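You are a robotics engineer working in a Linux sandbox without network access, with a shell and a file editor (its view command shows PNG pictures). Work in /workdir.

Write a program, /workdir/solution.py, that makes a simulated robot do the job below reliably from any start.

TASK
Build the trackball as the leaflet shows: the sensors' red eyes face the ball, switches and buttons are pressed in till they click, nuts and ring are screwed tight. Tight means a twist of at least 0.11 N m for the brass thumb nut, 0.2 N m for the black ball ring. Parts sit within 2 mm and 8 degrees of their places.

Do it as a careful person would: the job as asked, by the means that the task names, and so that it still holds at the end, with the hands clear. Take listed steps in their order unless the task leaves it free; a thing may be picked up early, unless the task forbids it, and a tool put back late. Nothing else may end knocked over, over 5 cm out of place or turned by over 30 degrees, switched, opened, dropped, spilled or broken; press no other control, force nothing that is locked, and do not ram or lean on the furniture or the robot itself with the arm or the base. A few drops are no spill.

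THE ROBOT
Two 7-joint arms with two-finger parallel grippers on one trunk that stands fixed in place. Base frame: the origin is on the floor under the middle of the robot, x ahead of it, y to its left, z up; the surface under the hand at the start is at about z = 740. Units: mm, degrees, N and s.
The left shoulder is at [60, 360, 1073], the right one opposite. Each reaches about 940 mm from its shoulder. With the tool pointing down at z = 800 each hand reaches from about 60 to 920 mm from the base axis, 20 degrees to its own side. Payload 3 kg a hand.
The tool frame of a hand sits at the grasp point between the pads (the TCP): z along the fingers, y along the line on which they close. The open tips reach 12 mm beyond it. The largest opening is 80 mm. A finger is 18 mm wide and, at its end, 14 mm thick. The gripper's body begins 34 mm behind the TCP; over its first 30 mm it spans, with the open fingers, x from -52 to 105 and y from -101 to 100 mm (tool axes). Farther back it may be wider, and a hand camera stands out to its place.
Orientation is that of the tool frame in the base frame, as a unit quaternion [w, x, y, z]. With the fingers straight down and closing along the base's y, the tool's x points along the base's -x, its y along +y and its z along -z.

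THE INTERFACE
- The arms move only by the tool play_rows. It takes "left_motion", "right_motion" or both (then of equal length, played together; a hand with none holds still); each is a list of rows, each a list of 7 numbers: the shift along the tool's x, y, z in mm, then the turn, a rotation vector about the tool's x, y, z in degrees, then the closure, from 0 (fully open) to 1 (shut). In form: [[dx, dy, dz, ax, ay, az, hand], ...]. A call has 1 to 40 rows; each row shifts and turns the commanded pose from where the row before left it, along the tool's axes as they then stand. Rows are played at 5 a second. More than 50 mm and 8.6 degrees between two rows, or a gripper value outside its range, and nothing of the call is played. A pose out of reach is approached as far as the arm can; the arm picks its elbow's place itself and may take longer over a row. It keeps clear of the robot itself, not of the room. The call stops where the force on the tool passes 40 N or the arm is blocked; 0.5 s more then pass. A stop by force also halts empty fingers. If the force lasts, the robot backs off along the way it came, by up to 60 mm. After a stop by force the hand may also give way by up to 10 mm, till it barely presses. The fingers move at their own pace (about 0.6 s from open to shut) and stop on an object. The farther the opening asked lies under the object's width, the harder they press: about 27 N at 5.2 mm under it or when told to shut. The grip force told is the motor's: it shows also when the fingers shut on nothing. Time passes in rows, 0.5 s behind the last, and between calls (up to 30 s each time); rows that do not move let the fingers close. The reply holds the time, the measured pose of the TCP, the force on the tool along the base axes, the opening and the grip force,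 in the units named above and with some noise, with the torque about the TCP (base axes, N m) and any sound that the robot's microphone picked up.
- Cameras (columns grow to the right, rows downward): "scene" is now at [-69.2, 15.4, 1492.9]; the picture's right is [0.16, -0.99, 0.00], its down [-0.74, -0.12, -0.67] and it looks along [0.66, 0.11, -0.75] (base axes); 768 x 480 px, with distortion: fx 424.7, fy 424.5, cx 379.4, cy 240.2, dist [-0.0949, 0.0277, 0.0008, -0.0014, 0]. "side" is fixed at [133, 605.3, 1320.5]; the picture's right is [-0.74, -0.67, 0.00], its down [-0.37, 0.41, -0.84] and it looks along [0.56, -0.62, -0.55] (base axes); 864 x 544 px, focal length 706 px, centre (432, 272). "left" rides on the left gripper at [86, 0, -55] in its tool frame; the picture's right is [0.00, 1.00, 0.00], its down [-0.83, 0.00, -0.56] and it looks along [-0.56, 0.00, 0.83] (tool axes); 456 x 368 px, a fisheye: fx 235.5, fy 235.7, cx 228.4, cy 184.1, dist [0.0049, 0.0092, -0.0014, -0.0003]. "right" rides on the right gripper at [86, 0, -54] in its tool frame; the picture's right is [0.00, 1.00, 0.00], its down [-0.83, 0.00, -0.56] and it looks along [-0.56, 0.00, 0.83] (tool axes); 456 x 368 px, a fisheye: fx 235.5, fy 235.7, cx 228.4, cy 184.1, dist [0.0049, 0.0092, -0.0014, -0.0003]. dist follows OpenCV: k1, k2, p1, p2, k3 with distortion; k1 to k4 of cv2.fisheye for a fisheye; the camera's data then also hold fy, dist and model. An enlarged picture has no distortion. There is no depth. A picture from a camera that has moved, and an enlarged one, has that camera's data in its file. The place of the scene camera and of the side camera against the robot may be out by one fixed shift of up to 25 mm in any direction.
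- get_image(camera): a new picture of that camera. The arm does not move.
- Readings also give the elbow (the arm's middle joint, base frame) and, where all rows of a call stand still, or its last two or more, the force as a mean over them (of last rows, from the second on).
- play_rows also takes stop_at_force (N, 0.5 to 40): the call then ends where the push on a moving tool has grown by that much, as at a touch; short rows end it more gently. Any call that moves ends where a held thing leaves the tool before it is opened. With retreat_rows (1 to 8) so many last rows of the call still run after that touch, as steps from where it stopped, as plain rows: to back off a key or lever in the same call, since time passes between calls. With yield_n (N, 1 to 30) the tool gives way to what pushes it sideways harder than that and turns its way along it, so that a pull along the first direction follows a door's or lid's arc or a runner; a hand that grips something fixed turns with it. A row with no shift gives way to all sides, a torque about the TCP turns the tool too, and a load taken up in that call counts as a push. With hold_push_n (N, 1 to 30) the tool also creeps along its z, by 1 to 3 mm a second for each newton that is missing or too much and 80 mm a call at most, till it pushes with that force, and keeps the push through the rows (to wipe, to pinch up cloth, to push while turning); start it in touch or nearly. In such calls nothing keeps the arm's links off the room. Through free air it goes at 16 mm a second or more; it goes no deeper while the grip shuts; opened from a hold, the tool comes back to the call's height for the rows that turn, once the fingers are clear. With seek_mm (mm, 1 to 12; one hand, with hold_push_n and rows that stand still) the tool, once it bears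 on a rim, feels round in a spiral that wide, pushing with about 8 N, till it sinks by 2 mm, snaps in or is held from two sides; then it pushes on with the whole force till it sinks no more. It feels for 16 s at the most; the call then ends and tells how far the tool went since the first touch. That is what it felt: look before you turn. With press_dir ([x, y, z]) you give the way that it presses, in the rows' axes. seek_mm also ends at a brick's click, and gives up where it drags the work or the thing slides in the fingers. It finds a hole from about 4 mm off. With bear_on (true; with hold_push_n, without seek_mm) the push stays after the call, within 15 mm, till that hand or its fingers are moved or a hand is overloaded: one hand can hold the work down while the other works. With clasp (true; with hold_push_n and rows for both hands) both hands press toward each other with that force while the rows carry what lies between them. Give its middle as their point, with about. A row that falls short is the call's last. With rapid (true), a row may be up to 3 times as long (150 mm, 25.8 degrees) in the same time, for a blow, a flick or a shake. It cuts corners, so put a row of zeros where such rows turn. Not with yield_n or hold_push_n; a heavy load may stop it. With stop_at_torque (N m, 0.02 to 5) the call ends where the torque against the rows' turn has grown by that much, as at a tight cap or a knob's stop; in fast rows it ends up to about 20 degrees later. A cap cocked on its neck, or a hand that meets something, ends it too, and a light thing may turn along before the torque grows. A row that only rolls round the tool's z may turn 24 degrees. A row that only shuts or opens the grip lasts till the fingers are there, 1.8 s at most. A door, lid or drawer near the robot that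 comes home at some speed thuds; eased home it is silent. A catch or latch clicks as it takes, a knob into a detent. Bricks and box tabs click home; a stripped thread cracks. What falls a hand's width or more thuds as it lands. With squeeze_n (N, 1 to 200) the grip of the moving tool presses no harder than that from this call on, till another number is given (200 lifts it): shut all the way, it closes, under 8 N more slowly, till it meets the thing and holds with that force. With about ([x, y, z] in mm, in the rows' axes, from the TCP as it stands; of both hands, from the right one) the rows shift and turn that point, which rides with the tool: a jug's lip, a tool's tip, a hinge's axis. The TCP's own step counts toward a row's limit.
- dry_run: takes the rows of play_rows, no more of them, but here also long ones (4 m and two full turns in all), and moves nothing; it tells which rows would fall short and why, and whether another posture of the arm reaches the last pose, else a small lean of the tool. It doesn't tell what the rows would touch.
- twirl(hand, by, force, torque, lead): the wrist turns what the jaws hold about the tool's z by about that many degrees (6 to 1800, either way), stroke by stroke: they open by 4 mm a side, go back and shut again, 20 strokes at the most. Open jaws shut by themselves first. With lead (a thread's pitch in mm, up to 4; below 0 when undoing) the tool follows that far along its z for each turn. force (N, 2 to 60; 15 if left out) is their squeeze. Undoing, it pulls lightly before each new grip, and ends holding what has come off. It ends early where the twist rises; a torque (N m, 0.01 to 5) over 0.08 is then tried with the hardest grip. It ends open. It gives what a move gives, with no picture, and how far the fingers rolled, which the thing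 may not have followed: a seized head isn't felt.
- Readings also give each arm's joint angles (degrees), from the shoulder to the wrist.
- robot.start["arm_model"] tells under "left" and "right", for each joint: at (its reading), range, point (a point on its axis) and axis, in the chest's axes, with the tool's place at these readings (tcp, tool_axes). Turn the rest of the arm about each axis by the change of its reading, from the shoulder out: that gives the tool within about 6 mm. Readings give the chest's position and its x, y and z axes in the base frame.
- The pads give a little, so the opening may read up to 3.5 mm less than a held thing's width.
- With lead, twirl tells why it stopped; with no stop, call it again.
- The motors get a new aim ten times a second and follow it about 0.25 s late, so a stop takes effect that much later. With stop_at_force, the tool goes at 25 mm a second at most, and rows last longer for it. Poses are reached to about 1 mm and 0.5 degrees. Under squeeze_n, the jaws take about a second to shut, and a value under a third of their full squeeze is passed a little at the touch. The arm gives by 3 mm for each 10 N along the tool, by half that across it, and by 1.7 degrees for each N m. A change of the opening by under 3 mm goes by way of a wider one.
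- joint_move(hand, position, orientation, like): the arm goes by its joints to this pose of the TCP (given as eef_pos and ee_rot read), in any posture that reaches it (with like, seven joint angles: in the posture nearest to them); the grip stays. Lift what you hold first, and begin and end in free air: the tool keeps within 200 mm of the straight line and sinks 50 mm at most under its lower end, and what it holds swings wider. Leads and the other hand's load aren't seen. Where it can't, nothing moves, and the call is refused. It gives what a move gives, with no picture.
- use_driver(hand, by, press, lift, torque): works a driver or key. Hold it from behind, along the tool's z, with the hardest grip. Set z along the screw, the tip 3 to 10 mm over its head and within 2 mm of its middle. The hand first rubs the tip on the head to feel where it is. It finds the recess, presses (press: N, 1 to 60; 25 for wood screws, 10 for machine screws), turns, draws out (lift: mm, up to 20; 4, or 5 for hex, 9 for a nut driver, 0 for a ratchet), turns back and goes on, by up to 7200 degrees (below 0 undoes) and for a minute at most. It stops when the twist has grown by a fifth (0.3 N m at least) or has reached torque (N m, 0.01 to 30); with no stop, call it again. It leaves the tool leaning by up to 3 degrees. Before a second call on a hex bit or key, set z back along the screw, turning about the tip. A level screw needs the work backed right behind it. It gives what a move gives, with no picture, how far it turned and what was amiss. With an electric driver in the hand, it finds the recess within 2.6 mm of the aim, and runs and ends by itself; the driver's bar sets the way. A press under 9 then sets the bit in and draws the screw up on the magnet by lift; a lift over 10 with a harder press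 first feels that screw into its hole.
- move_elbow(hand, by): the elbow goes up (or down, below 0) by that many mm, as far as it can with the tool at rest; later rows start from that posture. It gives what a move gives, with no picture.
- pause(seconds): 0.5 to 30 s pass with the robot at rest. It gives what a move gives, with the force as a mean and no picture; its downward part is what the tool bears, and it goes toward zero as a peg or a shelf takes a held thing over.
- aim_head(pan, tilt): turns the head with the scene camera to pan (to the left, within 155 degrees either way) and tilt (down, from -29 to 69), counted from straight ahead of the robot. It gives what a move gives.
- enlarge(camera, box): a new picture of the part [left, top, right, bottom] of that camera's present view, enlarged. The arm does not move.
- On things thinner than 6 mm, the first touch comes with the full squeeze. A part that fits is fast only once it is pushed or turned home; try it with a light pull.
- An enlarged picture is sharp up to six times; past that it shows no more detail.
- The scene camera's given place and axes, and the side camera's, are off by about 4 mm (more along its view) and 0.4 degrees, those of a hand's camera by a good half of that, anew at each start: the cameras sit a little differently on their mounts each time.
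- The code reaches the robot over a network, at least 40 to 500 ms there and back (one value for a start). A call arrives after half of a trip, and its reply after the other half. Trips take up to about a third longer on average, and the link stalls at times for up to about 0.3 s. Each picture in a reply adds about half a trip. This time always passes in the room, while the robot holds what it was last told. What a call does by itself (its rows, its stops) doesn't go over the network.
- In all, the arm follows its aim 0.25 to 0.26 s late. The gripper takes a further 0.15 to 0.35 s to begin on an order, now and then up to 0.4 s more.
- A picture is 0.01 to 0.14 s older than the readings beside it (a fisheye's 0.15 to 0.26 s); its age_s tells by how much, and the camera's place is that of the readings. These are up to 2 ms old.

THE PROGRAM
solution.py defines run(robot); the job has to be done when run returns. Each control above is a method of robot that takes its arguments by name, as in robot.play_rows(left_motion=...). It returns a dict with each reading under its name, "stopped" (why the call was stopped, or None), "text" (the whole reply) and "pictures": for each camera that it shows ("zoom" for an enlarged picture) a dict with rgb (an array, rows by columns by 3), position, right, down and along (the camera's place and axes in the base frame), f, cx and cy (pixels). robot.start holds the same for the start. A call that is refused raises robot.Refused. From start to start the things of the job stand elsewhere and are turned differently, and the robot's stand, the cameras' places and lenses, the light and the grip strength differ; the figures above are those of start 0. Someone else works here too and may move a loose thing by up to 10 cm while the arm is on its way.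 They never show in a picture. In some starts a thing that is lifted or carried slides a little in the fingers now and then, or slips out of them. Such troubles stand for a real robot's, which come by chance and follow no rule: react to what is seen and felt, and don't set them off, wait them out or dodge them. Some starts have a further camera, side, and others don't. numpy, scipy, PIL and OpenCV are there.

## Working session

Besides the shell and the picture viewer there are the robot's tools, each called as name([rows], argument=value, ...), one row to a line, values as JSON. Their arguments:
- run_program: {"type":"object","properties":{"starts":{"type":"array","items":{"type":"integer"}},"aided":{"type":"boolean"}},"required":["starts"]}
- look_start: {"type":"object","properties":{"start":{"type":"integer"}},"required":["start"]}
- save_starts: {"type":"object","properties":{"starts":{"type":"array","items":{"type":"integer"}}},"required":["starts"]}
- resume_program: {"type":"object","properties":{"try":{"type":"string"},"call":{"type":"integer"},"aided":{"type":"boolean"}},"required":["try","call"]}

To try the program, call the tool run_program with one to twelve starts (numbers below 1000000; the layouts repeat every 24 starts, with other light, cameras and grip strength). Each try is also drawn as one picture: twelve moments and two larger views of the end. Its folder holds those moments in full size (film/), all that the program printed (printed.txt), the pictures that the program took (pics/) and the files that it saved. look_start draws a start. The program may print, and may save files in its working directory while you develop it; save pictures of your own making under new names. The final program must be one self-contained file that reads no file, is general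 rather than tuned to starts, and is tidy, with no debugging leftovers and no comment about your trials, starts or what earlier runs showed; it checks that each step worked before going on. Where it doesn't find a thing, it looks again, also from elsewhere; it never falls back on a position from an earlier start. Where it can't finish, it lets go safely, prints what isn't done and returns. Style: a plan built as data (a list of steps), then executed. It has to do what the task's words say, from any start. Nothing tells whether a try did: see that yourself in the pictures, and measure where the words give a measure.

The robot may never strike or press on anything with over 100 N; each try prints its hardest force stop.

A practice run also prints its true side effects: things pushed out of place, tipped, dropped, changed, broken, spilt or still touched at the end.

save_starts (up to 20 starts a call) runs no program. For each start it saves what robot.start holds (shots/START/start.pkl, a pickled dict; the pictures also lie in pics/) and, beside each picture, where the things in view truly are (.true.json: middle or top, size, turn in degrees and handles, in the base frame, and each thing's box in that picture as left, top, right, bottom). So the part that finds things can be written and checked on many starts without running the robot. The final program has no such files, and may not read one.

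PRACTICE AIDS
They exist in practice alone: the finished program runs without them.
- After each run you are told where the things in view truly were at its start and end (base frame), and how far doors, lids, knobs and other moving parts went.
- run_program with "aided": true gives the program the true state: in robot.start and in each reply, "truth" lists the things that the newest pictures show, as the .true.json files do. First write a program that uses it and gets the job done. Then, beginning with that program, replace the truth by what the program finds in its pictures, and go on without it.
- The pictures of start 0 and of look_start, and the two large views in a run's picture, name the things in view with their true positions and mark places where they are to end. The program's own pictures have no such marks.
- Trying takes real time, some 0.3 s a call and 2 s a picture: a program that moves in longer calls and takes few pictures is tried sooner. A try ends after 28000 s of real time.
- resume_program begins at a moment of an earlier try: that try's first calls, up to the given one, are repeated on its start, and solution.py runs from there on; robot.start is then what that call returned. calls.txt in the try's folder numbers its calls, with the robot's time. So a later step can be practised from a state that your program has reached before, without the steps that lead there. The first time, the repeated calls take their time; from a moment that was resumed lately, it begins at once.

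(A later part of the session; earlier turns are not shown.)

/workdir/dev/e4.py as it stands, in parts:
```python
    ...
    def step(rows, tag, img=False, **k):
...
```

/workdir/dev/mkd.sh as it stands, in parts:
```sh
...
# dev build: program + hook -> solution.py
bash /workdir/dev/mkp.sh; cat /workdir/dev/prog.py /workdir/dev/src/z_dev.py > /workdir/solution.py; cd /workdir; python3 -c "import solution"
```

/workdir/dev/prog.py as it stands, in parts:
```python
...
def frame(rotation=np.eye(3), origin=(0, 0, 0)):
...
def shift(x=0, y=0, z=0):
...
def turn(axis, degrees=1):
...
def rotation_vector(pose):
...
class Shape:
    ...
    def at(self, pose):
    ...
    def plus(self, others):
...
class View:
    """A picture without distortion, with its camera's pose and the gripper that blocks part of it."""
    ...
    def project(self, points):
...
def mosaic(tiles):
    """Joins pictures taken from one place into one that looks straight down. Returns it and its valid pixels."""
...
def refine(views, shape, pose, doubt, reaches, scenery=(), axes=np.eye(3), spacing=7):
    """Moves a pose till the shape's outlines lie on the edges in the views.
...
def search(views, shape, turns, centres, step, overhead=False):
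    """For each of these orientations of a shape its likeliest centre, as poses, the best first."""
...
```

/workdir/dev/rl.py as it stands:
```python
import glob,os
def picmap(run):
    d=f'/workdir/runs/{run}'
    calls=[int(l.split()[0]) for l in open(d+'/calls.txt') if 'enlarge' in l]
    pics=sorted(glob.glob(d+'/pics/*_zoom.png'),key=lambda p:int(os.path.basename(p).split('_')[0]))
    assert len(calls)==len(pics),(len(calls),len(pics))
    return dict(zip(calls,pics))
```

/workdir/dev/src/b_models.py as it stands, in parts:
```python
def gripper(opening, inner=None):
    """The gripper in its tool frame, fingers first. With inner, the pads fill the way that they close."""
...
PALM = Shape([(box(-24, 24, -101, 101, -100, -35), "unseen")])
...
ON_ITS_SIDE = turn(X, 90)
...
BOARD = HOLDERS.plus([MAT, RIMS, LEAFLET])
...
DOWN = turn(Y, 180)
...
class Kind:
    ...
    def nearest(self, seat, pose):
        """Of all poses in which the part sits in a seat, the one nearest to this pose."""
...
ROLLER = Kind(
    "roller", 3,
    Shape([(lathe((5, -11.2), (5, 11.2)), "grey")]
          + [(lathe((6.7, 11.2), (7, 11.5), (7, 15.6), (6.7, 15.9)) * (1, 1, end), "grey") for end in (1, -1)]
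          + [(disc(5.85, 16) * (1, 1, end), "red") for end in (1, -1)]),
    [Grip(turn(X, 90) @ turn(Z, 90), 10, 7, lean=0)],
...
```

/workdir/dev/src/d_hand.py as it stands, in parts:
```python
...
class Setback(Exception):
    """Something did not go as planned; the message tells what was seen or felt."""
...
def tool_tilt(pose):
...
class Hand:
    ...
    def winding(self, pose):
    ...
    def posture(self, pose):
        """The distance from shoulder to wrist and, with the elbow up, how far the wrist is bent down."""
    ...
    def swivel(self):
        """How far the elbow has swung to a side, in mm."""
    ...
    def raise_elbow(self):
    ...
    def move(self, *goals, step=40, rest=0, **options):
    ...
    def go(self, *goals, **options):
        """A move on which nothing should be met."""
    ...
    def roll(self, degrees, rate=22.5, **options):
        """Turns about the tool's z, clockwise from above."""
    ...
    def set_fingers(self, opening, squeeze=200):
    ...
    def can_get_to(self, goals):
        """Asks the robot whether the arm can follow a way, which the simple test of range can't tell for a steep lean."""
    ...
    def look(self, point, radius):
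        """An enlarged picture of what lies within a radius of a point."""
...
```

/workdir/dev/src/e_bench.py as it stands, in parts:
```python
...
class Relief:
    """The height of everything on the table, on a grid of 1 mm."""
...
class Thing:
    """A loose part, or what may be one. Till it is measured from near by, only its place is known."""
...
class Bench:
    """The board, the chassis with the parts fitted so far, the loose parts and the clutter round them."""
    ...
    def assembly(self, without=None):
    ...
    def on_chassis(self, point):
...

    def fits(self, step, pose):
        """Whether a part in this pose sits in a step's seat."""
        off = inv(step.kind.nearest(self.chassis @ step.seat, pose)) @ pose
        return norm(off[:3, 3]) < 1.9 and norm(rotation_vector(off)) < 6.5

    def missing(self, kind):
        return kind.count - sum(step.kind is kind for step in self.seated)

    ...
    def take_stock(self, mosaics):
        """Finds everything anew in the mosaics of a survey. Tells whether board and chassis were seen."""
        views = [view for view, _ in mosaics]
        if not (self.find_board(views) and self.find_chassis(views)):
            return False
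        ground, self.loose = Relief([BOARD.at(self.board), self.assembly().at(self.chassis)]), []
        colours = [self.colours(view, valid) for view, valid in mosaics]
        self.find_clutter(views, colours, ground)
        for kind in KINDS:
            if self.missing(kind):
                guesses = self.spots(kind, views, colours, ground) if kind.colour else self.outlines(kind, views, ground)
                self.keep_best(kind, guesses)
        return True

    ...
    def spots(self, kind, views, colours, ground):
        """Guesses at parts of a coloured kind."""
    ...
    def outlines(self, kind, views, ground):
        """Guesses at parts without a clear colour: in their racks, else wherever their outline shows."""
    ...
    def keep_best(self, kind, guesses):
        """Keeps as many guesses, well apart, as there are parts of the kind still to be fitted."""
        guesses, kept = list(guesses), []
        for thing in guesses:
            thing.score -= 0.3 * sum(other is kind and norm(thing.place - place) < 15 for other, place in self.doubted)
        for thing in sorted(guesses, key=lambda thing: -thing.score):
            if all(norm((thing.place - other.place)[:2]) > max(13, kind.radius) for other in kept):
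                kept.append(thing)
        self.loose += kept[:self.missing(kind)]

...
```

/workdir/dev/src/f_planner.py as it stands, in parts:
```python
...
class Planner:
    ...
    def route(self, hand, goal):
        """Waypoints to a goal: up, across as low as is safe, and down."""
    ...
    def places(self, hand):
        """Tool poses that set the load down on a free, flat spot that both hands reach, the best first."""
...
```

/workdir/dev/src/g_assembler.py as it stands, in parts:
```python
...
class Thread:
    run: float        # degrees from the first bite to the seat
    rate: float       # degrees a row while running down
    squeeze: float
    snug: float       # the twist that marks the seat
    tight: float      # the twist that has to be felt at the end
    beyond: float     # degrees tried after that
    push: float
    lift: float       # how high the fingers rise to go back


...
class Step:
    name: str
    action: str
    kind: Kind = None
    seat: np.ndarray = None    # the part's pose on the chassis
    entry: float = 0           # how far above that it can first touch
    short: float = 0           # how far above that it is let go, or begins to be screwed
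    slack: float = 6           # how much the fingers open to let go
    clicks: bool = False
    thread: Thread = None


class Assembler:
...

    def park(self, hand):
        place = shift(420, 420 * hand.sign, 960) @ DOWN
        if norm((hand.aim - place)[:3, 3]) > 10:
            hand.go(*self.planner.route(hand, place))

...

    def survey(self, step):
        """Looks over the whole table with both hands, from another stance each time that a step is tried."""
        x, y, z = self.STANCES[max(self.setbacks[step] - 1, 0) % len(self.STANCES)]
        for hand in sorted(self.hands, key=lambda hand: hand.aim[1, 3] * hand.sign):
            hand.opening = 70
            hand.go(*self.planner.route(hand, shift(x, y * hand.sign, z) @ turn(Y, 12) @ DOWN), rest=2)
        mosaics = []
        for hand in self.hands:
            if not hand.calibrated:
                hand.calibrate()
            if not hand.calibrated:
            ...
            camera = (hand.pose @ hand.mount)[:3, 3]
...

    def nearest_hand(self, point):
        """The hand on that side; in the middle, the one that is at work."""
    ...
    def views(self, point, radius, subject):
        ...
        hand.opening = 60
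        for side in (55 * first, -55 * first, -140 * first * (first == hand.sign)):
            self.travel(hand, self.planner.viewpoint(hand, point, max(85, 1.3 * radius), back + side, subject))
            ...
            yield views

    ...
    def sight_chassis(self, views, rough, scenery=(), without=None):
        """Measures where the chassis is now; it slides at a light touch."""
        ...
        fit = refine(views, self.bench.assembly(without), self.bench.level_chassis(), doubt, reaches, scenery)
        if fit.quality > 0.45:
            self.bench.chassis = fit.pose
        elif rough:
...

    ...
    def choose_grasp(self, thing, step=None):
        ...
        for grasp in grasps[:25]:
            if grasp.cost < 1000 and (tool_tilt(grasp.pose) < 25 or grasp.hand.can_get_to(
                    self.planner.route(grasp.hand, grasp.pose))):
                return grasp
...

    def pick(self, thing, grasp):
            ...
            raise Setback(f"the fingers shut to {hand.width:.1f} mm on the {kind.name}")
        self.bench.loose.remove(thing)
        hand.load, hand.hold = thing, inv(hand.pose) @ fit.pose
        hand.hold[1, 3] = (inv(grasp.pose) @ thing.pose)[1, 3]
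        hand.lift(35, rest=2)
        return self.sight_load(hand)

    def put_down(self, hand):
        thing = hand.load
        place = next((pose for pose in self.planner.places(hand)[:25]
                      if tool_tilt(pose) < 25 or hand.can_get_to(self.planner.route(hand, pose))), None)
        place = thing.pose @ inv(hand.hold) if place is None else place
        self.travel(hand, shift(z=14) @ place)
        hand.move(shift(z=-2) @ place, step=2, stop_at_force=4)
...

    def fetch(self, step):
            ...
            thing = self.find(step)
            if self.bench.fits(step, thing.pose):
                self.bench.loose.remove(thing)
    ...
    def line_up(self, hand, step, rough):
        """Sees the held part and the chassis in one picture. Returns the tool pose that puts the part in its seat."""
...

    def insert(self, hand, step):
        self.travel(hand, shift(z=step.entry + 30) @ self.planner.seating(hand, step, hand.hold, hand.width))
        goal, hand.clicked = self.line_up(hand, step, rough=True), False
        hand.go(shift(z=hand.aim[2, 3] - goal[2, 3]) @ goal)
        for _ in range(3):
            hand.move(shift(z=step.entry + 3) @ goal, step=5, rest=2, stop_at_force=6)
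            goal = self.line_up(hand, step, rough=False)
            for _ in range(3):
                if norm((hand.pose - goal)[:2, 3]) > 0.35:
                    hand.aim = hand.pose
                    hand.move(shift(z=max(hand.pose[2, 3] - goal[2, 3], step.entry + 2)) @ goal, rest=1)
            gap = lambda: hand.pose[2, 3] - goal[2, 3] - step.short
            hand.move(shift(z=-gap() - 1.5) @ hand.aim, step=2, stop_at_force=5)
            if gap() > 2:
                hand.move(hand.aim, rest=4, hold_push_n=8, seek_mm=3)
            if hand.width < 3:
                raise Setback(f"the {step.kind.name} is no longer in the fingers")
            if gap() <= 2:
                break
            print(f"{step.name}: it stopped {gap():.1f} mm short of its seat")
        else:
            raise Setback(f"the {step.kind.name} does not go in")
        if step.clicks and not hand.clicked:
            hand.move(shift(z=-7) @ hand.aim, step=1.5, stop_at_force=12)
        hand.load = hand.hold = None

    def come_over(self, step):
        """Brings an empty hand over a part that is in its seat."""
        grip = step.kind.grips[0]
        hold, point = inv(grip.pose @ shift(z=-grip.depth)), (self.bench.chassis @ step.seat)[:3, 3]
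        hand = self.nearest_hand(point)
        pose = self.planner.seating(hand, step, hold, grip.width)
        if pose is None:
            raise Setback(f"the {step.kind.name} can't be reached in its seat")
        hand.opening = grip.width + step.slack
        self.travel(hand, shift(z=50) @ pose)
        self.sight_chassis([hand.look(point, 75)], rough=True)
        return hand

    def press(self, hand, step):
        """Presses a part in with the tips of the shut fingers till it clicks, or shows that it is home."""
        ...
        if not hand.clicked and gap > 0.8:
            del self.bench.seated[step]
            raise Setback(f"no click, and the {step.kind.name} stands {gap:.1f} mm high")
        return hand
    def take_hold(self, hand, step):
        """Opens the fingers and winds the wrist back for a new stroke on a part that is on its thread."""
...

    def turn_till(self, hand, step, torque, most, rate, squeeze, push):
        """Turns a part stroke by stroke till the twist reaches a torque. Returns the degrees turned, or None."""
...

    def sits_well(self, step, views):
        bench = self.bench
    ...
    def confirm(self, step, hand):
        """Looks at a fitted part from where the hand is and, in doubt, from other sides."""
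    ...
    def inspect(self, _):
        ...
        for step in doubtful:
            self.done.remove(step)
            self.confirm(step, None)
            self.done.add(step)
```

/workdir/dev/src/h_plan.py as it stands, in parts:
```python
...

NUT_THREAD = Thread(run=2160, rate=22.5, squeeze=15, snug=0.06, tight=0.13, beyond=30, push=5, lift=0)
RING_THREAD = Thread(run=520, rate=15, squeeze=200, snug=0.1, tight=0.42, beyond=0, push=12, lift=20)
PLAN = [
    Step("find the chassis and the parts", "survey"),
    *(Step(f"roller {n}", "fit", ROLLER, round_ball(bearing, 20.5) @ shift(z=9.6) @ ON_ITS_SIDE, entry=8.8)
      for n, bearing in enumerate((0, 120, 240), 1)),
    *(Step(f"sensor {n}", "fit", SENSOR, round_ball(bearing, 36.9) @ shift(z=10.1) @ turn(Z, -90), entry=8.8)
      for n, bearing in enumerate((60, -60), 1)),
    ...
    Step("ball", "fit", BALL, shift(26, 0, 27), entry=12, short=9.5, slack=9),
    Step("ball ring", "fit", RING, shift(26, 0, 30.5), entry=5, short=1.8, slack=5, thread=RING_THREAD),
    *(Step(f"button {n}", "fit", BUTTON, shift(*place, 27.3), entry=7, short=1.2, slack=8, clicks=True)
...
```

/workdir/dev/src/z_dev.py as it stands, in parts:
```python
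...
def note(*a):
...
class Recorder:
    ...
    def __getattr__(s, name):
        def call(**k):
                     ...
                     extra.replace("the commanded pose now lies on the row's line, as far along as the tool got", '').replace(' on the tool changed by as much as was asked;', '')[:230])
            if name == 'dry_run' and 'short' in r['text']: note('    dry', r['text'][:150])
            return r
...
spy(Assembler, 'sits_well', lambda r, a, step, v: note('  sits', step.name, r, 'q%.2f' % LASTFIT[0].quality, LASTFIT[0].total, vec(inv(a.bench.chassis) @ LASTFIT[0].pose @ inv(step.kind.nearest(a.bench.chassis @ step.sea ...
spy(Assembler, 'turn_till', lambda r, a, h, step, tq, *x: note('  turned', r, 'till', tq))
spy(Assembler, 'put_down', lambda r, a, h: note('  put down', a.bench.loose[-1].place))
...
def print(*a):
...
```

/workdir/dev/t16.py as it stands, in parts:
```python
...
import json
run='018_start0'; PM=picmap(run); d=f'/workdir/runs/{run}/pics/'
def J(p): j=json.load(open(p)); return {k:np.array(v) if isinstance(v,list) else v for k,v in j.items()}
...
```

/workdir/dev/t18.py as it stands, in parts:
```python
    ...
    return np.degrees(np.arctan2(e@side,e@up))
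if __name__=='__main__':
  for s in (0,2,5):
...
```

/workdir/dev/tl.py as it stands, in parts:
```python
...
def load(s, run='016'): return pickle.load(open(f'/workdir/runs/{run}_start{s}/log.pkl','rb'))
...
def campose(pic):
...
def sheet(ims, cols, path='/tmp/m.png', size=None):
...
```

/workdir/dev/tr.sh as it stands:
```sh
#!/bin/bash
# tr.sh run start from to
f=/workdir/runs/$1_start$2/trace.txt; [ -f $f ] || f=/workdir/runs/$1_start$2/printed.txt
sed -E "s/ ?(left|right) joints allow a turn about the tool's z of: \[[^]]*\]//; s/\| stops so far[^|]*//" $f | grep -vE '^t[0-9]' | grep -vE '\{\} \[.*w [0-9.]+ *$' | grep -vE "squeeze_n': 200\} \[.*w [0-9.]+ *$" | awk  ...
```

```bash
cd /workdir/dev; cat > t19.py <<'EOF'
import re,sys
for run in sys.argv[1:]:
    rows={}
    for l in open(f'/workdir/runs/{run}/trace.txt'):
        m=re.search(r'TRIAL (.*) (\w+) off \[(.*?)\] -> gap (\S+) at \[(.*?)\] rot \[(.*?)\] F \[(.*?)\] t(\S+)',l)
        if m:
            o=[float(x) for x in m[3].split()]; rot=max(abs(float(x)) for x in m[6].split())
            rows.setdefault((m[1],m[2]),[]).append(f'({o[0]:4.1f},{o[1]:4.1f}) g{float(m[4]):4.1f} r{rot:.1f}')
    for k,v in rows.items(): print(run[-1],k[0][:8].ljust(8),k[1].ljust(6),' | '.join(v))
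EOF
python3 t19.py 019_start0 019_start4; grep -h "grasp\|!!" ../runs/019_start*/trace.txt | cut -c1-150; grep -h "load" ../runs/019_start0/trace.txt | awk 'NR%5==1' | cut -c1-100
```

```text
0 roller 1 push12 (-0.1, 0.0) g-0.0 r0.3 | ( 1.4, 0.2) g 0.0 r0.3 | (-1.1,-0.4) g-0.2 r0.4 | ( 0.3, 0.9) g-0.1 r0.5 | ( 0.9,-1.9) g 0.1 r0.3 | ( 2.2, 0.9) g-0.2 r0.2
0 roller 1 yield  ( 0.1, 0.2) g 0.2 r0.2 | ( 1.3, 0.3) g 1.1 r0.3 | (-1.5, 0.3) g 5.8 r0.0 | ( 0.8, 2.0) g 3.0 r0.4 | ( 0.2,-1.3) g 0.1 r0.4 | ( 1.6, 1.3) g 0.4 r0.5
0 roller 1 creep  ( 0.1, 0.2) g 0.0 r0.3 | ( 1.4,-0.6) g-0.3 r0.5 | (-0.9,-0.2) g-0.3 r0.5 | ( 0.7, 0.4) g-0.2 r0.5 | ( 0.8,-2.3) g 0.1 r0.2 | ( 1.8, 1.4) g 0.1 r0.1 | ( 1.3, 0.1) g-0.3 r0.1
0 roller 1 creep0 (-0.8, 0.1) g 0.1 r0.2 | ( 1.0,-0.2) g-0.0 r0.4 | (-0.5,-0.1) g-0.1 r0.2 | ( 0.6, 1.6) g 0.2 r0.5 | ( 0.7,-2.0) g-0.2 r0.4 | ( 2.4, 1.5) g-0.4 r0.4
0 sensor 1 push12 ( 0.5, 0.7) g 0.6 r0.3 | ( 1.5,-0.0) g 0.7 r0.1 | (-1.1,-0.1) g 8.6 r0.3 | ( 1.4, 0.5) g 0.3 r0.3 | ( 0.9,-1.6) g 7.0 r0.2 | ( 2.5, 1.2) g 0.3 r0.3
0 sensor 1 yield  ( 0.4, 0.2) g 5.7 r0.5 | ( 1.9, 0.1) g 0.5 r0.4 | (-0.7, 0.6) g 7.7 r0.2 | ( 1.2, 1.6) g 0.4 r0.4 | ( 1.0,-1.9) g 6.8 r0.6 | ( 2.3, 0.8) g 0.0 r0.3
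0 sensor 1 creep  ( 0.6,-0.1) g 0.7 r0.1 | ( 1.9, 0.1) g 0.5 r0.2 | (-1.2, 0.3) g 8.1 r0.5 | ( 1.0, 1.2) g 0.5 r0.1 | ( 0.8,-1.1) g 6.6 r0.3 | ( 2.3, 1.4) g 0.3 r0.3 | ( 1.2,-0.2) g 7.0 r0.3
0 sensor 1 creep0 ( 0.4,-0.5) g 0.5 r0.6 | ( 0.8,-0.3) g 0.7 r0.4 | (-0.8,-0.3) g 6.7 r0.2 | ( 0.9, 0.6) g 0.3 r0.3 | ( 0.0,-2.2) g 7.4 r0.2 | ( 2.3, 0.6) g 6.1 r0.2
0 scroll w push12 ( 0.0, 0.3) g 0.0 r0.4 | ( 0.9,-0.0) g 0.1 r0.3 | (-1.4, 0.2) g 3.1 r0.3 | ( 0.0, 0.6) g 0.0 r0.2 | ( 0.2,-1.9) g 4.4 r0.4 | ( 1.7, 1.9) g 0.4 r0.1
0 scroll w yield  ( 0.3, 0.2) g 0.2 r0.4 | ( 1.1, 0.1) g 0.2 r0.3 | (-2.7, 1.1) g 4.1 r0.4 | (-0.4, 0.7) g 0.2 r0.4 | ( 0.3,-2.3) g 4.7 r0.4 | ( 1.6, 0.7) g 0.2 r0.2
0 scroll w creep  ( 0.2, 0.1) g 0.2 r0.3 | ( 0.7,-1.1) g 0.3 r0.2 | (-1.3,-0.2) g 0.2 r0.2 | ( 0.2, 1.1) g 0.3 r0.2 | (-0.1,-1.3) g 1.3 r0.3 | ( 1.9, 0.9) g 0.1 r0.2 | ( 0.1, 0.1) g 4.5 r0.4
0 scroll w creep0 (-0.1, 0.0) g 0.2 r0.2 | ( 1.1, 0.5) g-0.2 r0.2 | (-1.6,-0.1) g 3.9 r0.2 | (-0.2, 1.5) g 0.5 r0.2 | ( 0.0,-1.1) g 3.4 r0.1 | ( 1.1, 1.0) g 3.3 r0.2
4 roller 1 push12 ( 0.1, 0.3) g-0.1 r0.3 | ( 1.1, 0.3) g 0.0 r0.3 | (-1.9, 0.8) g-0.5 r0.2 | (-0.2, 1.8) g-0.3 r0.1 | ( 0.1,-1.8) g-0.2 r0.3 | ( 1.8, 1.3) g 4.2 r0.2
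4 roller 1 yield  (-0.1, 0.2) g 0.1 r0.2 | ( 0.8, 0.1) g 0.1 r0.3 | (-1.6, 0.6) g-0.1 r0.1 | ( 0.5, 1.1) g-0.0 r0.2 | ( 0.1,-1.7) g-0.1 r0.1 | (-0.7, 0.7) g 7.3 r0.2
4 roller 1 creep  ( 0.1, 0.0) g-0.1 r0.2 | ( 1.4,-0.3) g-0.1 r0.3 | (-0.6,-0.0) g-0.1 r0.3 | ( 0.7, 1.3) g-0.3 r0.2 | ( 0.5,-1.9) g-0.1 r0.4 | (-1.9, 1.6) g-0.5 r0.1 | (-3.7, 0.2) g-0.5 r0.4
4 roller 1 creep0 ( 0.4,-0.2) g-0.3 r0.2 | ( 1.2, 0.3) g-0.0 r0.2 | (-1.6, 0.2) g-0.1 r0.2 | ( 0.2, 0.9) g-0.2 r0.3 | (-0.0,-0.8) g-0.4 r0.2 | (-2.1, 1.0) g-0.9 r0.5
4 sensor 1 push12 ( 0.3,-0.1) g 0.1 r0.3 | ( 1.6,-0.7) g 8.2 r0.2 | (-1.1,-0.9) g 7.4 r0.3 | ( 0.5, 0.5) g 6.3 r0.1 | ( 0.1,-1.6) g 6.3 r0.3 | ( 1.1, 1.0) g 6.3 r0.3
4 sensor 1 yield  (-0.1, 0.1) g 0.5 r0.3 | ( 0.4,-0.2) g 0.6 r0.4 | (-1.2,-0.2) g 7.9 r0.1 | ( 0.2, 0.7) g 7.0 r0.2 | ( 0.1,-1.9) g 6.7 r0.3 | ( 1.6, 1.2) g 5.9 r0.2
4 sensor 1 creep  (-0.3, 0.0) g 0.3 r0.5 | ( 0.8,-0.3) g 1.6 r0.1 | (-1.5, 0.3) g 9.4 r0.4 | ( 0.1, 0.3) g 6.3 r0.5 | ( 0.3,-1.4) g 0.6 r0.2 | ( 1.4, 0.9) g 1.8 r0.1 | (-0.1, 0.2) g 6.0 r0.1
4 sensor 1 creep0 (-0.3, 0.8) g 0.2 r0.1 | ( 0.8,-0.0) g 0.4 r0.3 | (-1.8,-0.2) g 9.3 r0.3 | (-0.1, 0.8) g 6.4 r0.2 | ( 0.4,-1.0) g 0.7 r0.3 | ( 0.9, 1.1) g 6.5 r0.2
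4 scroll w push12 ( 0.1, 0.9) g 0.0 r0.3 | ( 1.2, 0.6) g 1.4 r0.1 | (-1.8, 0.5) g 6.0 r0.1 | ( 0.7, 1.1) g 0.7 r0.3 | ( 0.2,-1.3) g 5.0 r0.3 | ( 1.2, 1.5) g 0.4 r0.5
4 scroll w yield  (-0.2, 0.2) g 0.3 r0.4 | ( 1.0, 0.2) g 1.1 r0.2 | (-1.3, 0.9) g 4.4 r0.2 | (-0.5, 1.5) g 4.1 r0.2 | (-0.2,-0.9) g 5.1 r0.3 | ( 1.5, 1.4) g 2.9 r0.2
4 scroll w creep  ( 0.2, 0.3) g 0.6 r0.2 | ( 1.2, 0.5) g 0.8 r0.2 | (-1.6, 0.0) g 3.9 r0.5 | ( 0.3, 1.2) g 1.0 r0.2 | ( 0.6,-1.4) g 0.4 r0.2 | ( 1.7, 1.1) g 4.5 r0.5 | ( 0.4,-0.0) g 0.5 r0.2
4 scroll w creep0 ( 0.1, 0.2) g 0.7 r0.5 | ( 0.9, 1.0) g 1.2 r0.3 | (-2.4, 0.6) g 4.8 r0.1 | ( 0.0, 0.9) g 0.6 r0.3 | ( 0.6,-0.9) g 4.3 r0.1 | ( 1.1, 0.8) g 0.2 r0.3
[17 t28]   grasp left c7 [664.44 137.48 766.03] tilt0 wind-25 w10 op26 direct True
[231 t300]   grasp right c1 [ 745.19 -107.44  773.21] tilt0 wind-116 w18 op34 direct True
[443 t566]   grasp left c1 [732.58 137.74 781.09] tilt0 wind63 w9 op25 direct True
[17 t25]   grasp left c13 [664.34 138.15 765.51] tilt0 wind-25 w10 op26 direct True
[225 t251]   grasp right c1 [724.56 -95.87 772.73] tilt0 wind-64 w18 op34 direct True
[431 t465]   grasp left c1 [732.22 138.21 780.87] tilt0 wind63 w9 op25 direct True
[24 t38]   load True q0.79 [-0.5  -0.05  7.14] w 8.7 tilt 0.4
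[49 t69]   load True q0.90 [-0.87 -0.07  7.45] w 8.7 tilt 0.1
[90 t119]   load True q0.89 [-0.98 -0.08  7.54] w 8.7 tilt 0.0
[128 t165]   load True q0.89 [-0.98 -0.1   7.51] w 8.8 tilt 0.3
[168 t213]   load True q0.88 [-1.   -0.08  7.42] w 8.8 tilt 0.0
[208 t263]   load True q0.89 [-0.99 -0.07  7.15] w 8.8 tilt 0.3
[252 t332]   load True q0.97 [-2.12  0.09 15.54] w 16.9 tilt 0.4
[291 t378]   load True q0.97 [-2.47  0.05 15.29] w 16.9 tilt 0.4
[334 t427]   load True q0.97 [-2.57  0.04 15.21] w 16.9 tilt 0.3
[373 t474]   load True q0.97 [-2.66  0.04 15.21] w 16.9 tilt 0.4
[409 t515]   load True q0.97 [-2.7   0.05 15.24] w 16.9 tilt 0.4
[452 t580]   load True q0.68 [-0.21 -0.03 17.38] w 8.1 tilt 0.0
[486 t629]   load True q0.68 [-0.36  0.   17.52] w 8.1 tilt 0.3
[525 t686]   load True q0.74 [-0.32  0.05 17.39] w 8.1 tilt 0.2
[561 t738]   load True q0.77 [-0.25  0.11 17.27] w 8.1 tilt 0.2
[601 t795]   load True q0.80 [-0.23  0.08 17.32] w 8.1 tilt 0.4
[642 t854]   load True q0.64 [-0.1   0.08 17.1 ] w 8.1 tilt 0.3
```

```bash
cd /workdir/dev; ./tr.sh 019 0 228 275 170; ./tr.sh 019 4 222 250 150; cat > rp.py <<'EOF'
from tl import *
from rl import picmap
class Run:
    def __init__(s,run):
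        s.log,s.fits=pickle.load(open(f'/workdir/runs/{run}/log.pkl','rb')); s.pm=picmap(run)
    def state(s,n):
        while not (isinstance(s.log[n][2],dict) and 'left_eef_pos' in s.log[n][2]): n-=1
        return s.log[n][2]
    def tool(s,n,h):
        r=s.state(n); q=r[h+'_ee_rot']; return frame(Rotation.from_quat([*q[1:],q[0]]).as_matrix(),r[h+'_eef_pos'])
    def truth(s,n,name):
        return [t for t in s.log[n][2].get('truth',[]) if name in t['name']]
EOF
python3 - <<'EOF'
from rp import *
R=Run('019_start0'); print(R.log[238][0],[k for k in R.log[238][2]]); 
for n in range(228,262):
    if R.log[n][0]=='enlarge': print(n,[(t['centre'],t['yaw']) for t in R.truth(n,'sensor')],R.tool(n,'right')[:3,3])
EOF
```

```text
[231 t300]   recognise sensor 2 q0.97 [ 745.25 -107.4   757.71] tilt 0
[231 t300]   grasp right c1 [ 745.19 -107.44  773.21] tilt0 wind-116 w18 op34 direct True
[235 t309]      r {'stop_at_force': 6} [745.3, -105.7, 774.1] F [0.1, 1.3, -0.1] Tz -0.01 w 34.0 
[238 t312]   load True q0.97 [-1.98  0.1  15.5 ] w 16.9 tilt 2.2
[240 t318]   load True q0.97 [-2.02  0.08 15.53] w 16.9 tilt 0.5
[241 t318]   chassis q0.88 330 [629.79  26.03 758.93  -0.03   0.02   3.38]
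[241 t318]   goal [671.47  59.21 784.59] tilt 1.8 off [ 0.73 -0.91 39.01]
[244 t323]   load True q0.97 [-2.09  0.09 15.5 ] w 16.9 tilt 0.4
[245 t323]   chassis q0.77 252 [629.75  26.09 758.84  -0.02   0.01   3.29]
[245 t323]   goal [671.51  59.28 784.49] tilt 2.4 off [ 0.29 -0.88 12.41]
[249 t329]      r {'stop_at_force': 12} [671.8, 60.4, 785.1] F [-3.2, -2.0, 9.6] Tz 0.0 w 16.9 
[249 t329] TRIAL sensor 1 push12 off [0.45 0.74] -> gap 0.6 at [-1.1   0.24] rot [-0.05  0.26  0.03] F [-3.2, -2.0, 9.6] t2.6 
[252 t332]   load True q0.97 [-2.12  0.09 15.54] w 16.9 tilt 0.4
[253 t332]   chassis q0.78 250 [629.47  25.48 758.67  -0.02   0.04   3.27]
[253 t332]   goal [671.21  58.62 784.34] tilt 2.3 off [ 0.59 -0.02 12.56]
[257 t338]      r {'stop_at_force': 8, 'yield_n': 1} [671.5, 59.5, 790.0] F [0.3, -0.5, 0.7] Tz 0.02 w 16.9 stopped in row 7 (right hand): the force 
[257 t338] TRIAL sensor 1 yield off [0.44 0.19] -> gap 5.7 at [-0.69  0.07] rot [ 0.5  -0.17  0.42] F [0.3, -0.5, 0.7] t2.2  the force on the tool changed by as muc
[260 t341]   load True q0.97 [-2.22  0.06 15.44] w 16.9 tilt 1.0
[261 t341]   chassis q0.82 248 [629.54  25.89 758.79  -0.02   0.03   3.16]
[261 t341]   goal [671.43  59.13 784.4 ] tilt 3.4 off [ 0.27 -0.23 11.6 ]
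[264 t346]      r {'stop_at_force': 4} [671.5, 60.0, 787.5] F [-0.5, 0.5, -1.0] Tz -0.01 w 16.9 stopped in row 7 (right hand): the force 
[265 t348]      r {'hold_push_n': 7, 'yield_n': 1} [671.6, 59.8, 785.1] F [-1.1, -0.1, 7.7] Tz 0.03 w 16.9 
[265 t348] TRIAL sensor 1 creep off [ 0.63 -0.09] -> gap 0.7 at [-0.63  0.15] rot [ 0.04 -0.15  0.03] F [-1.1, -0.1, 7.7] t4.2 
[268 t351]   load True q0.97 [-2.26  0.07 15.45] w 16.9 tilt 0.2
[269 t351]   chassis q0.79 252 [628.91  25.27 758.8   -0.01   0.03   3.14]
[269 t351]   goal [670.8   58.44 784.43] tilt 3.3 off [ 1.3   1.36 11.87]
[273 t357]      r {'stop_at_force': 4} [670.9, 58.3, 790.4] F [0.7, 0.9, 0.9] Tz 0.0 w 16.9 stopped in row 5 (right hand): the force 
[274 t359]      r {'hold_push_n': 10} [671.1, 58.6, 784.9] F [-2.4, -0.8, 9.4] Tz 0.0 w 16.9 
[274 t359] TRIAL sensor 1 creep0 off [ 0.42 -0.49] -> gap 0.5 at [-0.25 -0.2 ] rot [ 0.05 -0.58  0.06] F [-2.4, -0.8, 9.4] t3.9 
[225 t251]   recognise sensor 2 q0.98 [724.57 -95.84 757.23] tilt 0
[225 t251]   grasp right c1 [724.56 -95.87 772.73] tilt0 wind-64 w18 op34 direct True
[229 t259]      r {'stop_at_force': 6} [724.0, -96.2, 773.3] F [-0.3, 0.0, -0.7] Tz 0.0 w 34.0 
[232 t262]   load True q0.97 [-0.91 -0.07 15.  ] w 17.0 tilt 0.2
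[234 t265]   load True q0.97 [-0.88 -0.09 14.98] w 17.0 tilt 0.2
[235 t265]   chassis q0.93 334 [630.63  23.42 759.15  -0.05   0.05   2.16]
[235 t265]   goal [673.26  56.26 784.16] tilt 0.4 off [-0.56 -0.16 38.94]
[238 t269]   load True q0.97 [-0.9  -0.08 14.9 ] w 17.0 tilt 0.5
[239 t269]   chassis q0.84 250 [630.68  23.52 758.93  -0.03   0.05   2.17]
[239 t269]   goal [673.38  56.48 783.89] tilt 0.4 off [ 0.82 -0.08 11.81]
[241 t273]      r {'stop_at_force': 12} [673.5, 57.4, 784.0] F [-0.1, 0.9, 5.0] Tz 0.02 w 17.0 
[241 t273] TRIAL sensor 1 push12 off [ 0.26 -0.07] -> gap 0.1 at [-0.87  0.32] rot [ 0.16 -0.31  0.17] F [-0.1, 0.9, 5.0] t2.4 
[244 t275]   load True q0.97 [-0.89 -0.08 14.9 ] w 17.0 tilt 0.1
[245 t275]   chassis q0.84 254 [630.07  22.89 758.91  -0.01   0.06   2.04]
[245 t275]   goal [672.87  55.76 783.87] tilt 0.4 off [ 1.23  0.94 12.43]
[249 t281]      r {'stop_at_force': 8, 'yield_n': 1} [673.2, 56.6, 784.4] F [-0.3, 0.2, 0.0] Tz 0.01 w 17.0 stopped in row 7 (right hand): the force 
[249 t281] TRIAL sensor 1 yield off [-0.12  0.12] -> gap 0.5 at [-0.9   0.09] rot [ 0.17  0.35 -0.08] F [-0.3, 0.2, 0.0] t2.5  the force on the tool c
enlarge ['stopped', 'text', '3.53 times; it has an f, cx and cy of its own', 'truth', 'pictures']
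229 [([745.0, -107.0, 757.0], -140.0), ([644.0, -209.0, 757.0], 175.0)] [ 743.6 -109.6  843. ]
231 [([745.0, -107.0, 757.0], -140.0), ([644.0, -209.0, 757.0], 175.0)] [ 743.4 -110.   842.7]
233 [([745.0, -107.0, 757.0], -140.0), ([644.0, -209.0, 757.0], 175.0)] [ 745.5 -106.8  805.2]
238 [([746.0, -107.0, 793.0], -140.0), ([644.0, -209.0, 757.0], 175.0)] [ 745.1 -106.2  808.4]
240 [([672.0, 59.0, 808.0], -27.0), ([644.0, -209.0, 757.0], 175.0)] [672.2  58.3 823.6]
241 [([672.0, 59.0, 808.0], -27.0), ([644.0, -209.0, 757.0], 175.0)] [672.2  58.3 823.6]
244 [([672.0, 59.0, 781.0], -27.0), ([644.0, -209.0, 757.0], 175.0)] [671.8  58.4 796.9]
245 [([672.0, 59.0, 781.0], -27.0), ([644.0, -209.0, 757.0], 175.0)] [671.8  58.4 796.9]
252 [([672.0, 60.0, 781.0], -27.0), ([644.0, -209.0, 757.0], 175.0)] [671.8  58.6 796.9]
253 [([672.0, 60.0, 781.0], -27.0), ([644.0, -209.0, 757.0], 175.0)] [671.8  58.6 796.9]
260 [([672.0, 59.0, 780.0], -27.0), ([644.0, -209.0, 757.0], 175.0)] [671.7  58.9 796. ]
261 [([672.0, 59.0, 781.0], -27.0), ([644.0, -209.0, 757.0], 175.0)] [671.7  58.9 796. ]
```

```bash
cd /workdir/dev; python3 - <<'EOF'
def sub(p,a,b):
    s=open(p).read(); assert s.count(a)==1,(p,a,s.count(a)); open(p,'w').write(s.replace(a,b))
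def between(p,a,b,new):
    s=open(p).read(); i=s.index(a); j=s.index(b,i) if b else len(s); open(p,'w').write(s[:i]+new+s[j:])
H='src/d_hand.py'; P='src/f_planner.py'; G='src/g_assembler.py'; B='src/e_bench.py'; M='src/b_models.py'; L='src/h_plan.py'
sub(G,'''    slack: float = 6 ''','''    proud: float = 1.7         # how much higher still it may stop without having caught on a rim
    slack: float = 6 ''')
between(G,'    def park(self','    def survey(self','''    def drive(self, hand, goal):
        hand.raise_elbow()
        hand.go(*self.planner.route(hand, goal), rest=2)
        hand.raise_elbow()

    def park(self, hand):
        place = shift(440, 400 * hand.sign, 960) @ DOWN
        if norm((hand.aim - place)[:3, 3]) > 10:
            self.drive(hand, place)

    def travel(self, hand, goal):
        for other in self.hands:
            if other is not hand:
                self.park(other)
        self.drive(hand, goal)

''')
sub(G,'''hand.go(*self.planner.route(hand, shift(x, y * hand.sign, z) @ turn(Y, 12) @ DOWN), rest=2)''','''self.drive(hand, shift(x, y * hand.sign, z) @ turn(Y, 12) @ DOWN)''')
sub(G,'''for side in (55 * first, -55 * first, -140 * first * (first == hand.sign)):''','''for side in (55 * first, -55 * first, 0):''')
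sub(G,'''        if fit.quality > 0.45:
            self.bench.chassis = fit.pose''','''        if fit.quality > 0.45 and fit.matched > 40:
            self.bench.chassis = fit.pose''')
sub(G,'''            if grasp.cost < 1000 and (tool_tilt(grasp.pose) < 25 or grasp.hand.can_get_to(
                    self.planner.route(grasp.hand, grasp.pose))):''','''            if grasp.cost < 1000 and grasp.hand.can_get_to(self.planner.route(grasp.hand, grasp.pose)):''')
sub(G,'''        place = next((pose for pose in self.planner.places(hand)[:25]
                      if tool_tilt(pose) < 25 or hand.can_get_to(self.planner.route(hand, pose))), None)
        place = thing.pose @ inv(hand.hold) if place is None else place
''','''        place = next((pose for pose in self.planner.places(hand)[:25] if hand.can_get_to(self.planner.route(hand, pose))),
                     thing.pose @ inv(hand.hold))
''')
sub(G,'''        self.bench.loose.remove(thing)
        hand.load, hand.hold = thing, inv(hand.pose) @ fit.pose
        hand.hold[1, 3] = (inv(grasp.pose) @ thing.pose)[1, 3]
''','''        hold = inv(hand.pose) @ fit.pose
        hold[1, 3] = (inv(grasp.pose) @ thing.pose)[1, 3]
        if self.bench.on_chassis(thing.place):
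            stop = hand.move(shift(z=8) @ hand.aim, step=1.5, stop_at_force=3.5)
            if stop and hand.width > 3:
                raise Setback(f"the {kind.name} sticks on the chassis")
        self.bench.loose.remove(thing)
        hand.load, hand.hold = thing, hold
''')
sub(G,'''            if self.bench.fits(step, thing.pose):''','''            if self.bench.fits(step, thing.pose, step.short if step.thread or step.clicks else 0):''')
between(B,'    def fits(self','    def missing(','''    def fits(self, step, pose, high=0):
        """Whether a part in this pose sits in a step's seat, or up to so high above it."""
        seat = step.kind.nearest(self.chassis @ step.seat, pose)
        off = (pose - seat)[:3, 3]
        return norm(off - Z * np.clip(off[2], 0, high)) < 1.9 and norm(rotation_vector(inv(seat) @ pose)) < 6.5

    def unseat(self, step):
        """Counts a part as loose again and as lying about its seat."""
        del self.seated[step]
        self.loose.append(Thing(step.kind, self.chassis @ step.seat, 0.6))

''')
between(G,'    def insert(self','    def press(self','''    def insert(self, hand, step):
        """Lowers the load into its seat. The chassis is first sighted past the bulk of the load."""
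        seating = self.planner.seating(hand, step, hand.hold, hand.width)
        self.travel(hand, shift(z=step.entry + 34) @ seating @ shift(y=2.5 * hand.hold[1, 3]))
        goal, hand.clicked = self.line_up(hand, step, rough=True), False
        hand.go(shift(z=hand.aim[2, 3] - goal[2, 3]) @ goal)
        gap = lambda: hand.pose[2, 3] - goal[2, 3] - step.short
        for spiral in (2, 3, 3.5):
            hand.move(shift(z=step.entry + 5) @ goal, step=5, rest=2, stop_at_force=6)
            goal = self.line_up(hand, step, rough=False)
            hand.move(shift(z=step.entry + 2) @ goal, shift(z=step.short - 1.5) @ goal, step=2, stop_at_force=5)
            if gap() > step.proud and hand.width > 3:
                hand.move(hand.aim, rest=4, hold_push_n=8, seek_mm=spiral)
            if hand.width < 3:
                raise Setback(f"the {step.kind.name} is no longer in the fingers")
            if gap() < step.proud + 0.5:
                break
            print(f"{step.name}: it stopped {gap():.1f} mm short of its seat")
            hand.move(shift(z=step.entry + 3 - step.short - gap()) @ hand.aim, step=3)
        else:
            raise Setback(f"the {step.kind.name} does not go in")
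        if step.clicks and not hand.clicked:
            hand.move(shift(z=-7) @ hand.aim, step=1.5, stop_at_force=12)
        self.bench.chassis = shift(*(hand.pose - goal)[:2, 3]) @ self.bench.chassis
        hand.load = hand.hold = None

    def come_over(self, step):
        """Brings an empty hand over a part that is in its seat."""
        point = (self.bench.chassis @ step.seat)[:3, 3]
        hand = self.nearest_hand(point)
        for grip in step.kind.grips:
            pose = self.planner.seating(hand, step, inv(grip.pose @ shift(z=-grip.depth)), grip.width)
            if grip.fitting and pose is not None:
                hand.opening, hand.clicked = grip.width + step.slack, False
                self.travel(hand, shift(z=50) @ pose)
                self.sight_chassis([hand.look(point, 75)], rough=True)
                return hand
        raise Setback(f"the {step.kind.name} can't be reached in its seat")

''')
sub(G,'''            del self.bench.seated[step]
            raise Setback(f"no click''','''            self.bench.unseat(step)
            raise Setback(f"no click''')
between(G,'    def turn_till(self','    def sits_well(','''    def stroke(self, hand, step, degrees, rate, squeeze, push, torque):
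        """Grips a part and turns it, as far as the wrist allows at most. Tells whether the twist rose by the torque."""
        hand.set_fingers(0, squeeze)
        if abs(hand.width + 1 - step.kind.grips[0].width) > 3:
            self.bench.unseat(step)
            raise Setback(f"the fingers shut to {hand.width:.1f} mm on the {step.kind.name}")
        degrees = min(degrees, hand.winding(hand.aim) + hand.WINDING)
        stop = hand.roll(degrees, rate, stop_at_torque=torque, hold_push_n=push)
        if stop and "torque" not in stop:
            raise Setback(f"the turning was stopped: {stop}")
        return bool(stop)

    def screw(self, hand, step):
        """Runs a part down its thread and, with a fresh grip so that the whole twist is felt, tightens it."""
        thread = step.thread
        for _ in range(thread.strokes):
            if hand.opening > 0 or hand.winding(hand.aim) < 0:
                self.take_hold(hand, step)
            if self.stroke(hand, step, 360, thread.rate, thread.squeeze, 4, thread.snug):
                self.take_hold(hand, step)
                if self.stroke(hand, step, 100, 3, 200, thread.push, thread.tight):
                    if thread.beyond:
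                        self.stroke(hand, step, thread.beyond, 3, 200, thread.push, thread.tight)
                    return hand
        self.bench.unseat(step)
        raise Setback(f"the twist on the {step.kind.name} does not reach {thread.tight} N m")

''')
sub(G,'''    run: float        # degrees from the first bite to the seat
''','''    strokes: int      # at the most
''')
sub(G,'''        del self.bench.seated[step]
        raise Setback(f"the {step.kind.name} does not sit in its place")''','''        self.bench.unseat(step)
        self.done.discard(step)
        raise Setback(f"the {step.kind.name} does not sit in its place")''')
sub(G,'''            self.done.remove(step)
            self.confirm(step, None)
            self.done.add(step)
''','''            self.confirm(step, None)
''')
sub(L,'run=2160','strokes=14'); sub(L,'run=520','strokes=6')
sub(L,'''turn(Z, -90), entry=8.8)''','''turn(Z, -90), entry=8.8, proud=3.4)''')
sub(L,'''short=1.8, slack=5''','''short=1.8, proud=1.1, slack=5''')
sub(B,'''        ground, self.loose = Relief([BOARD.at(self.board), self.assembly().at(self.chassis)]), []
''','''        ground, earlier, self.loose = Relief([BOARD.at(self.board), self.assembly().at(self.chassis)]), self.loose, []
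''')
sub(B,'''                guesses = self.spots(kind, views, colours, ground) if kind.colour else self.outlines(kind, views, ground)
                self.keep_best(kind, guesses)''','''                guesses = self.spots(kind, views, colours, ground) if kind.colour else self.outlines(kind, views, ground)
                self.keep_best(kind, [*guesses, *(Thing(kind, thing.pose, min(thing.score, 0.55))
                                                  for thing in earlier if thing.kind is kind)])''')
sub(B,'''        guesses, kept = list(guesses), []
''','''        kept = []
''')
Z='src/z_dev.py'
sub(Z,"""spy(Assembler, 'turn_till', lambda r, a, h, step, tq, *x: note('  turned', r, 'till', tq))""","""spy(Assembler, 'drive', lambda r, a, h, g: note('  swivel %s %.0f tilt %.0f bend %.0f' % (h.side, h.swivel(), tool_tilt(g), h.posture(g)[1])) if h.swivel() > 90 else None)
spy(Hand, 'roll', lambda r, h, d, *x, **k: note('  rolled %.0f wind %.0f' % (d, h.winding(h.pose))) if k else None)""")
sub(Z,"""            if name == 'dry_run'""","""            if name == 'move_elbow': note('    elbow', k, r[k['hand'] + '_elbow'], extra[:100])
            if name == 'dry_run'""")
EOF
bash mkd.sh; cat > t20.py <<'EOF'
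from tl import *
from rl import picmap
import json
run='018_start2'; PM=picmap(run); d=f'/workdir/runs/{run}/pics/'
def J(p): j=json.load(open(p)); return {k:np.array(v) if isinstance(v,list) else v for k,v in j.items()}
S=pickle.load(open('/workdir/shots/2/start.pkl','rb'))
def pic(n): return cv2.imread(PM[n])[...,::-1].copy(), J(PM[n].replace('.png','.json'))
NOM,MNT={},{}
for h,n in (('left',3),('right',8)):
    q=S[h+'_ee_rot']; NOM[h]=mount=inv(frame(Rotation.from_quat([*q[1:],q[0]]).as_matrix(),S[h+'_eef_pos']))@campose(J(d+f'000_{h}.json')); rgb,j=pic(n)
    fit=refine([View(rgb,mount,j['f'],(j['cx']-.5,j['cy']-.5))],gripper(69.7).at(inv(mount)),mount,(2.5,2.5,5,.15,.15,.2),(6,4,3,2,1,.6,.6),axes=mount[:3,:3],spacing=4); MNT[h]=mount@inv(fit.pose)@mount
def V(n,h):
    rgb,j=pic(n); tool=campose(j)@inv(NOM[h]); return View(rgb,tool@MNT[h],j['f'],(j['cx']-.5,j['cy']-.5),[gripper(70).plus([PALM]).at(tool)])
def MOS(last): return [mosaic([V(n,h) for n in range(a,a+4)]) for h,a in (('left',last-7),('right',last-3))]
if __name__=='__main__':
  for last in (124,143,160):
    M=MOS(last); b=Bench(); b.seated={s:s.seat for s in PLAN[1:3]}; kb=b.keep_best
    def spy(kind,g):
        if kind is ROLLER: print(last,[(t.place.round().astype(int).tolist(),round(t.score,2)) for t in g])
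        kb(kind,g)
    b.keep_best=spy; t0=time.time(); b.take_stock(M); print(round(time.time()-t0,1))
    for v,_ in M: f=refine([v],ROLLER.shape,shift(457,73,747)@ON_ITS_SIDE,(5,5,1,2,2,5),(4,3,2,1),spacing=3); print('   true',f.pose[:3,3],f.quality,f.total)
  ims=[]
  for last in (124,143):
    for v,_ in MOS(last):
        x,y=v.project(np.array([457,73,747.])).astype(int); ims.append(cv2.resize(v.rgb[y-50:y+50,x-50:x+50,::-1].astype(np.uint8),None,fx=3,fy=3,interpolation=cv2.INTER_CUBIC))
  sheet(ims,4)
EOF
python3 t20.py
```

```text
124 [([844, -89, 782], 0.24), ([843, -93, 782], 0.22), ([524, -124, 753], 0.23), ([844, 35, 786], 0.03), ([842, -111, 782], 0.15), ([837, -121, 779], 0.12), ([522, -100, 747], 0.37), ([522, -100, 747], 0.22), ([838, -120, 779], 0.19), ([846, -91, 782], 0.12)]
9.6
   true [455.46  73.61 747.01] 0.2807017543859649 53
   true [456.99  73.12 747.  ] 0.6229508196721312 57
143 [([635, -72, 753], 0.2), ([530, -122, 753], 0.27), ([640, -75, 753], 0.12), ([530, -123, 753], 0.2), ([529, -123, 753], 0.24), ([843, -119, 779], 0.19), ([528, -107, 753], 0.31), ([841, -93, 779], 0.19), ([527, -107, 753], 0.3), ([527, -106, 753], 0.27)]
10.3
   true [457.32  74.07 746.99] 0.25925925925925924 50
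   true [456.97  72.64 746.97] 0.5344827586206896 54
160 [([597, 19, 766], 0.4), ([634, -77, 753], 0.13), ([848, 42, 789], 0.23), ([598, 22, 766], 0.34), ([637, -76, 753], 0.2), ([518, -96, 747], 0.24), ([837, -96, 779], 0.14), ([518, -98, 747], 0.33), ([839, -94, 779], 0.12), ([519, -94, 747], 0.19)]
9.6
   true [459.44  74.17 746.94] 0.7213114754098361 57
   true [456.8   73.28 747.  ] 0.36764705882352944 64
```

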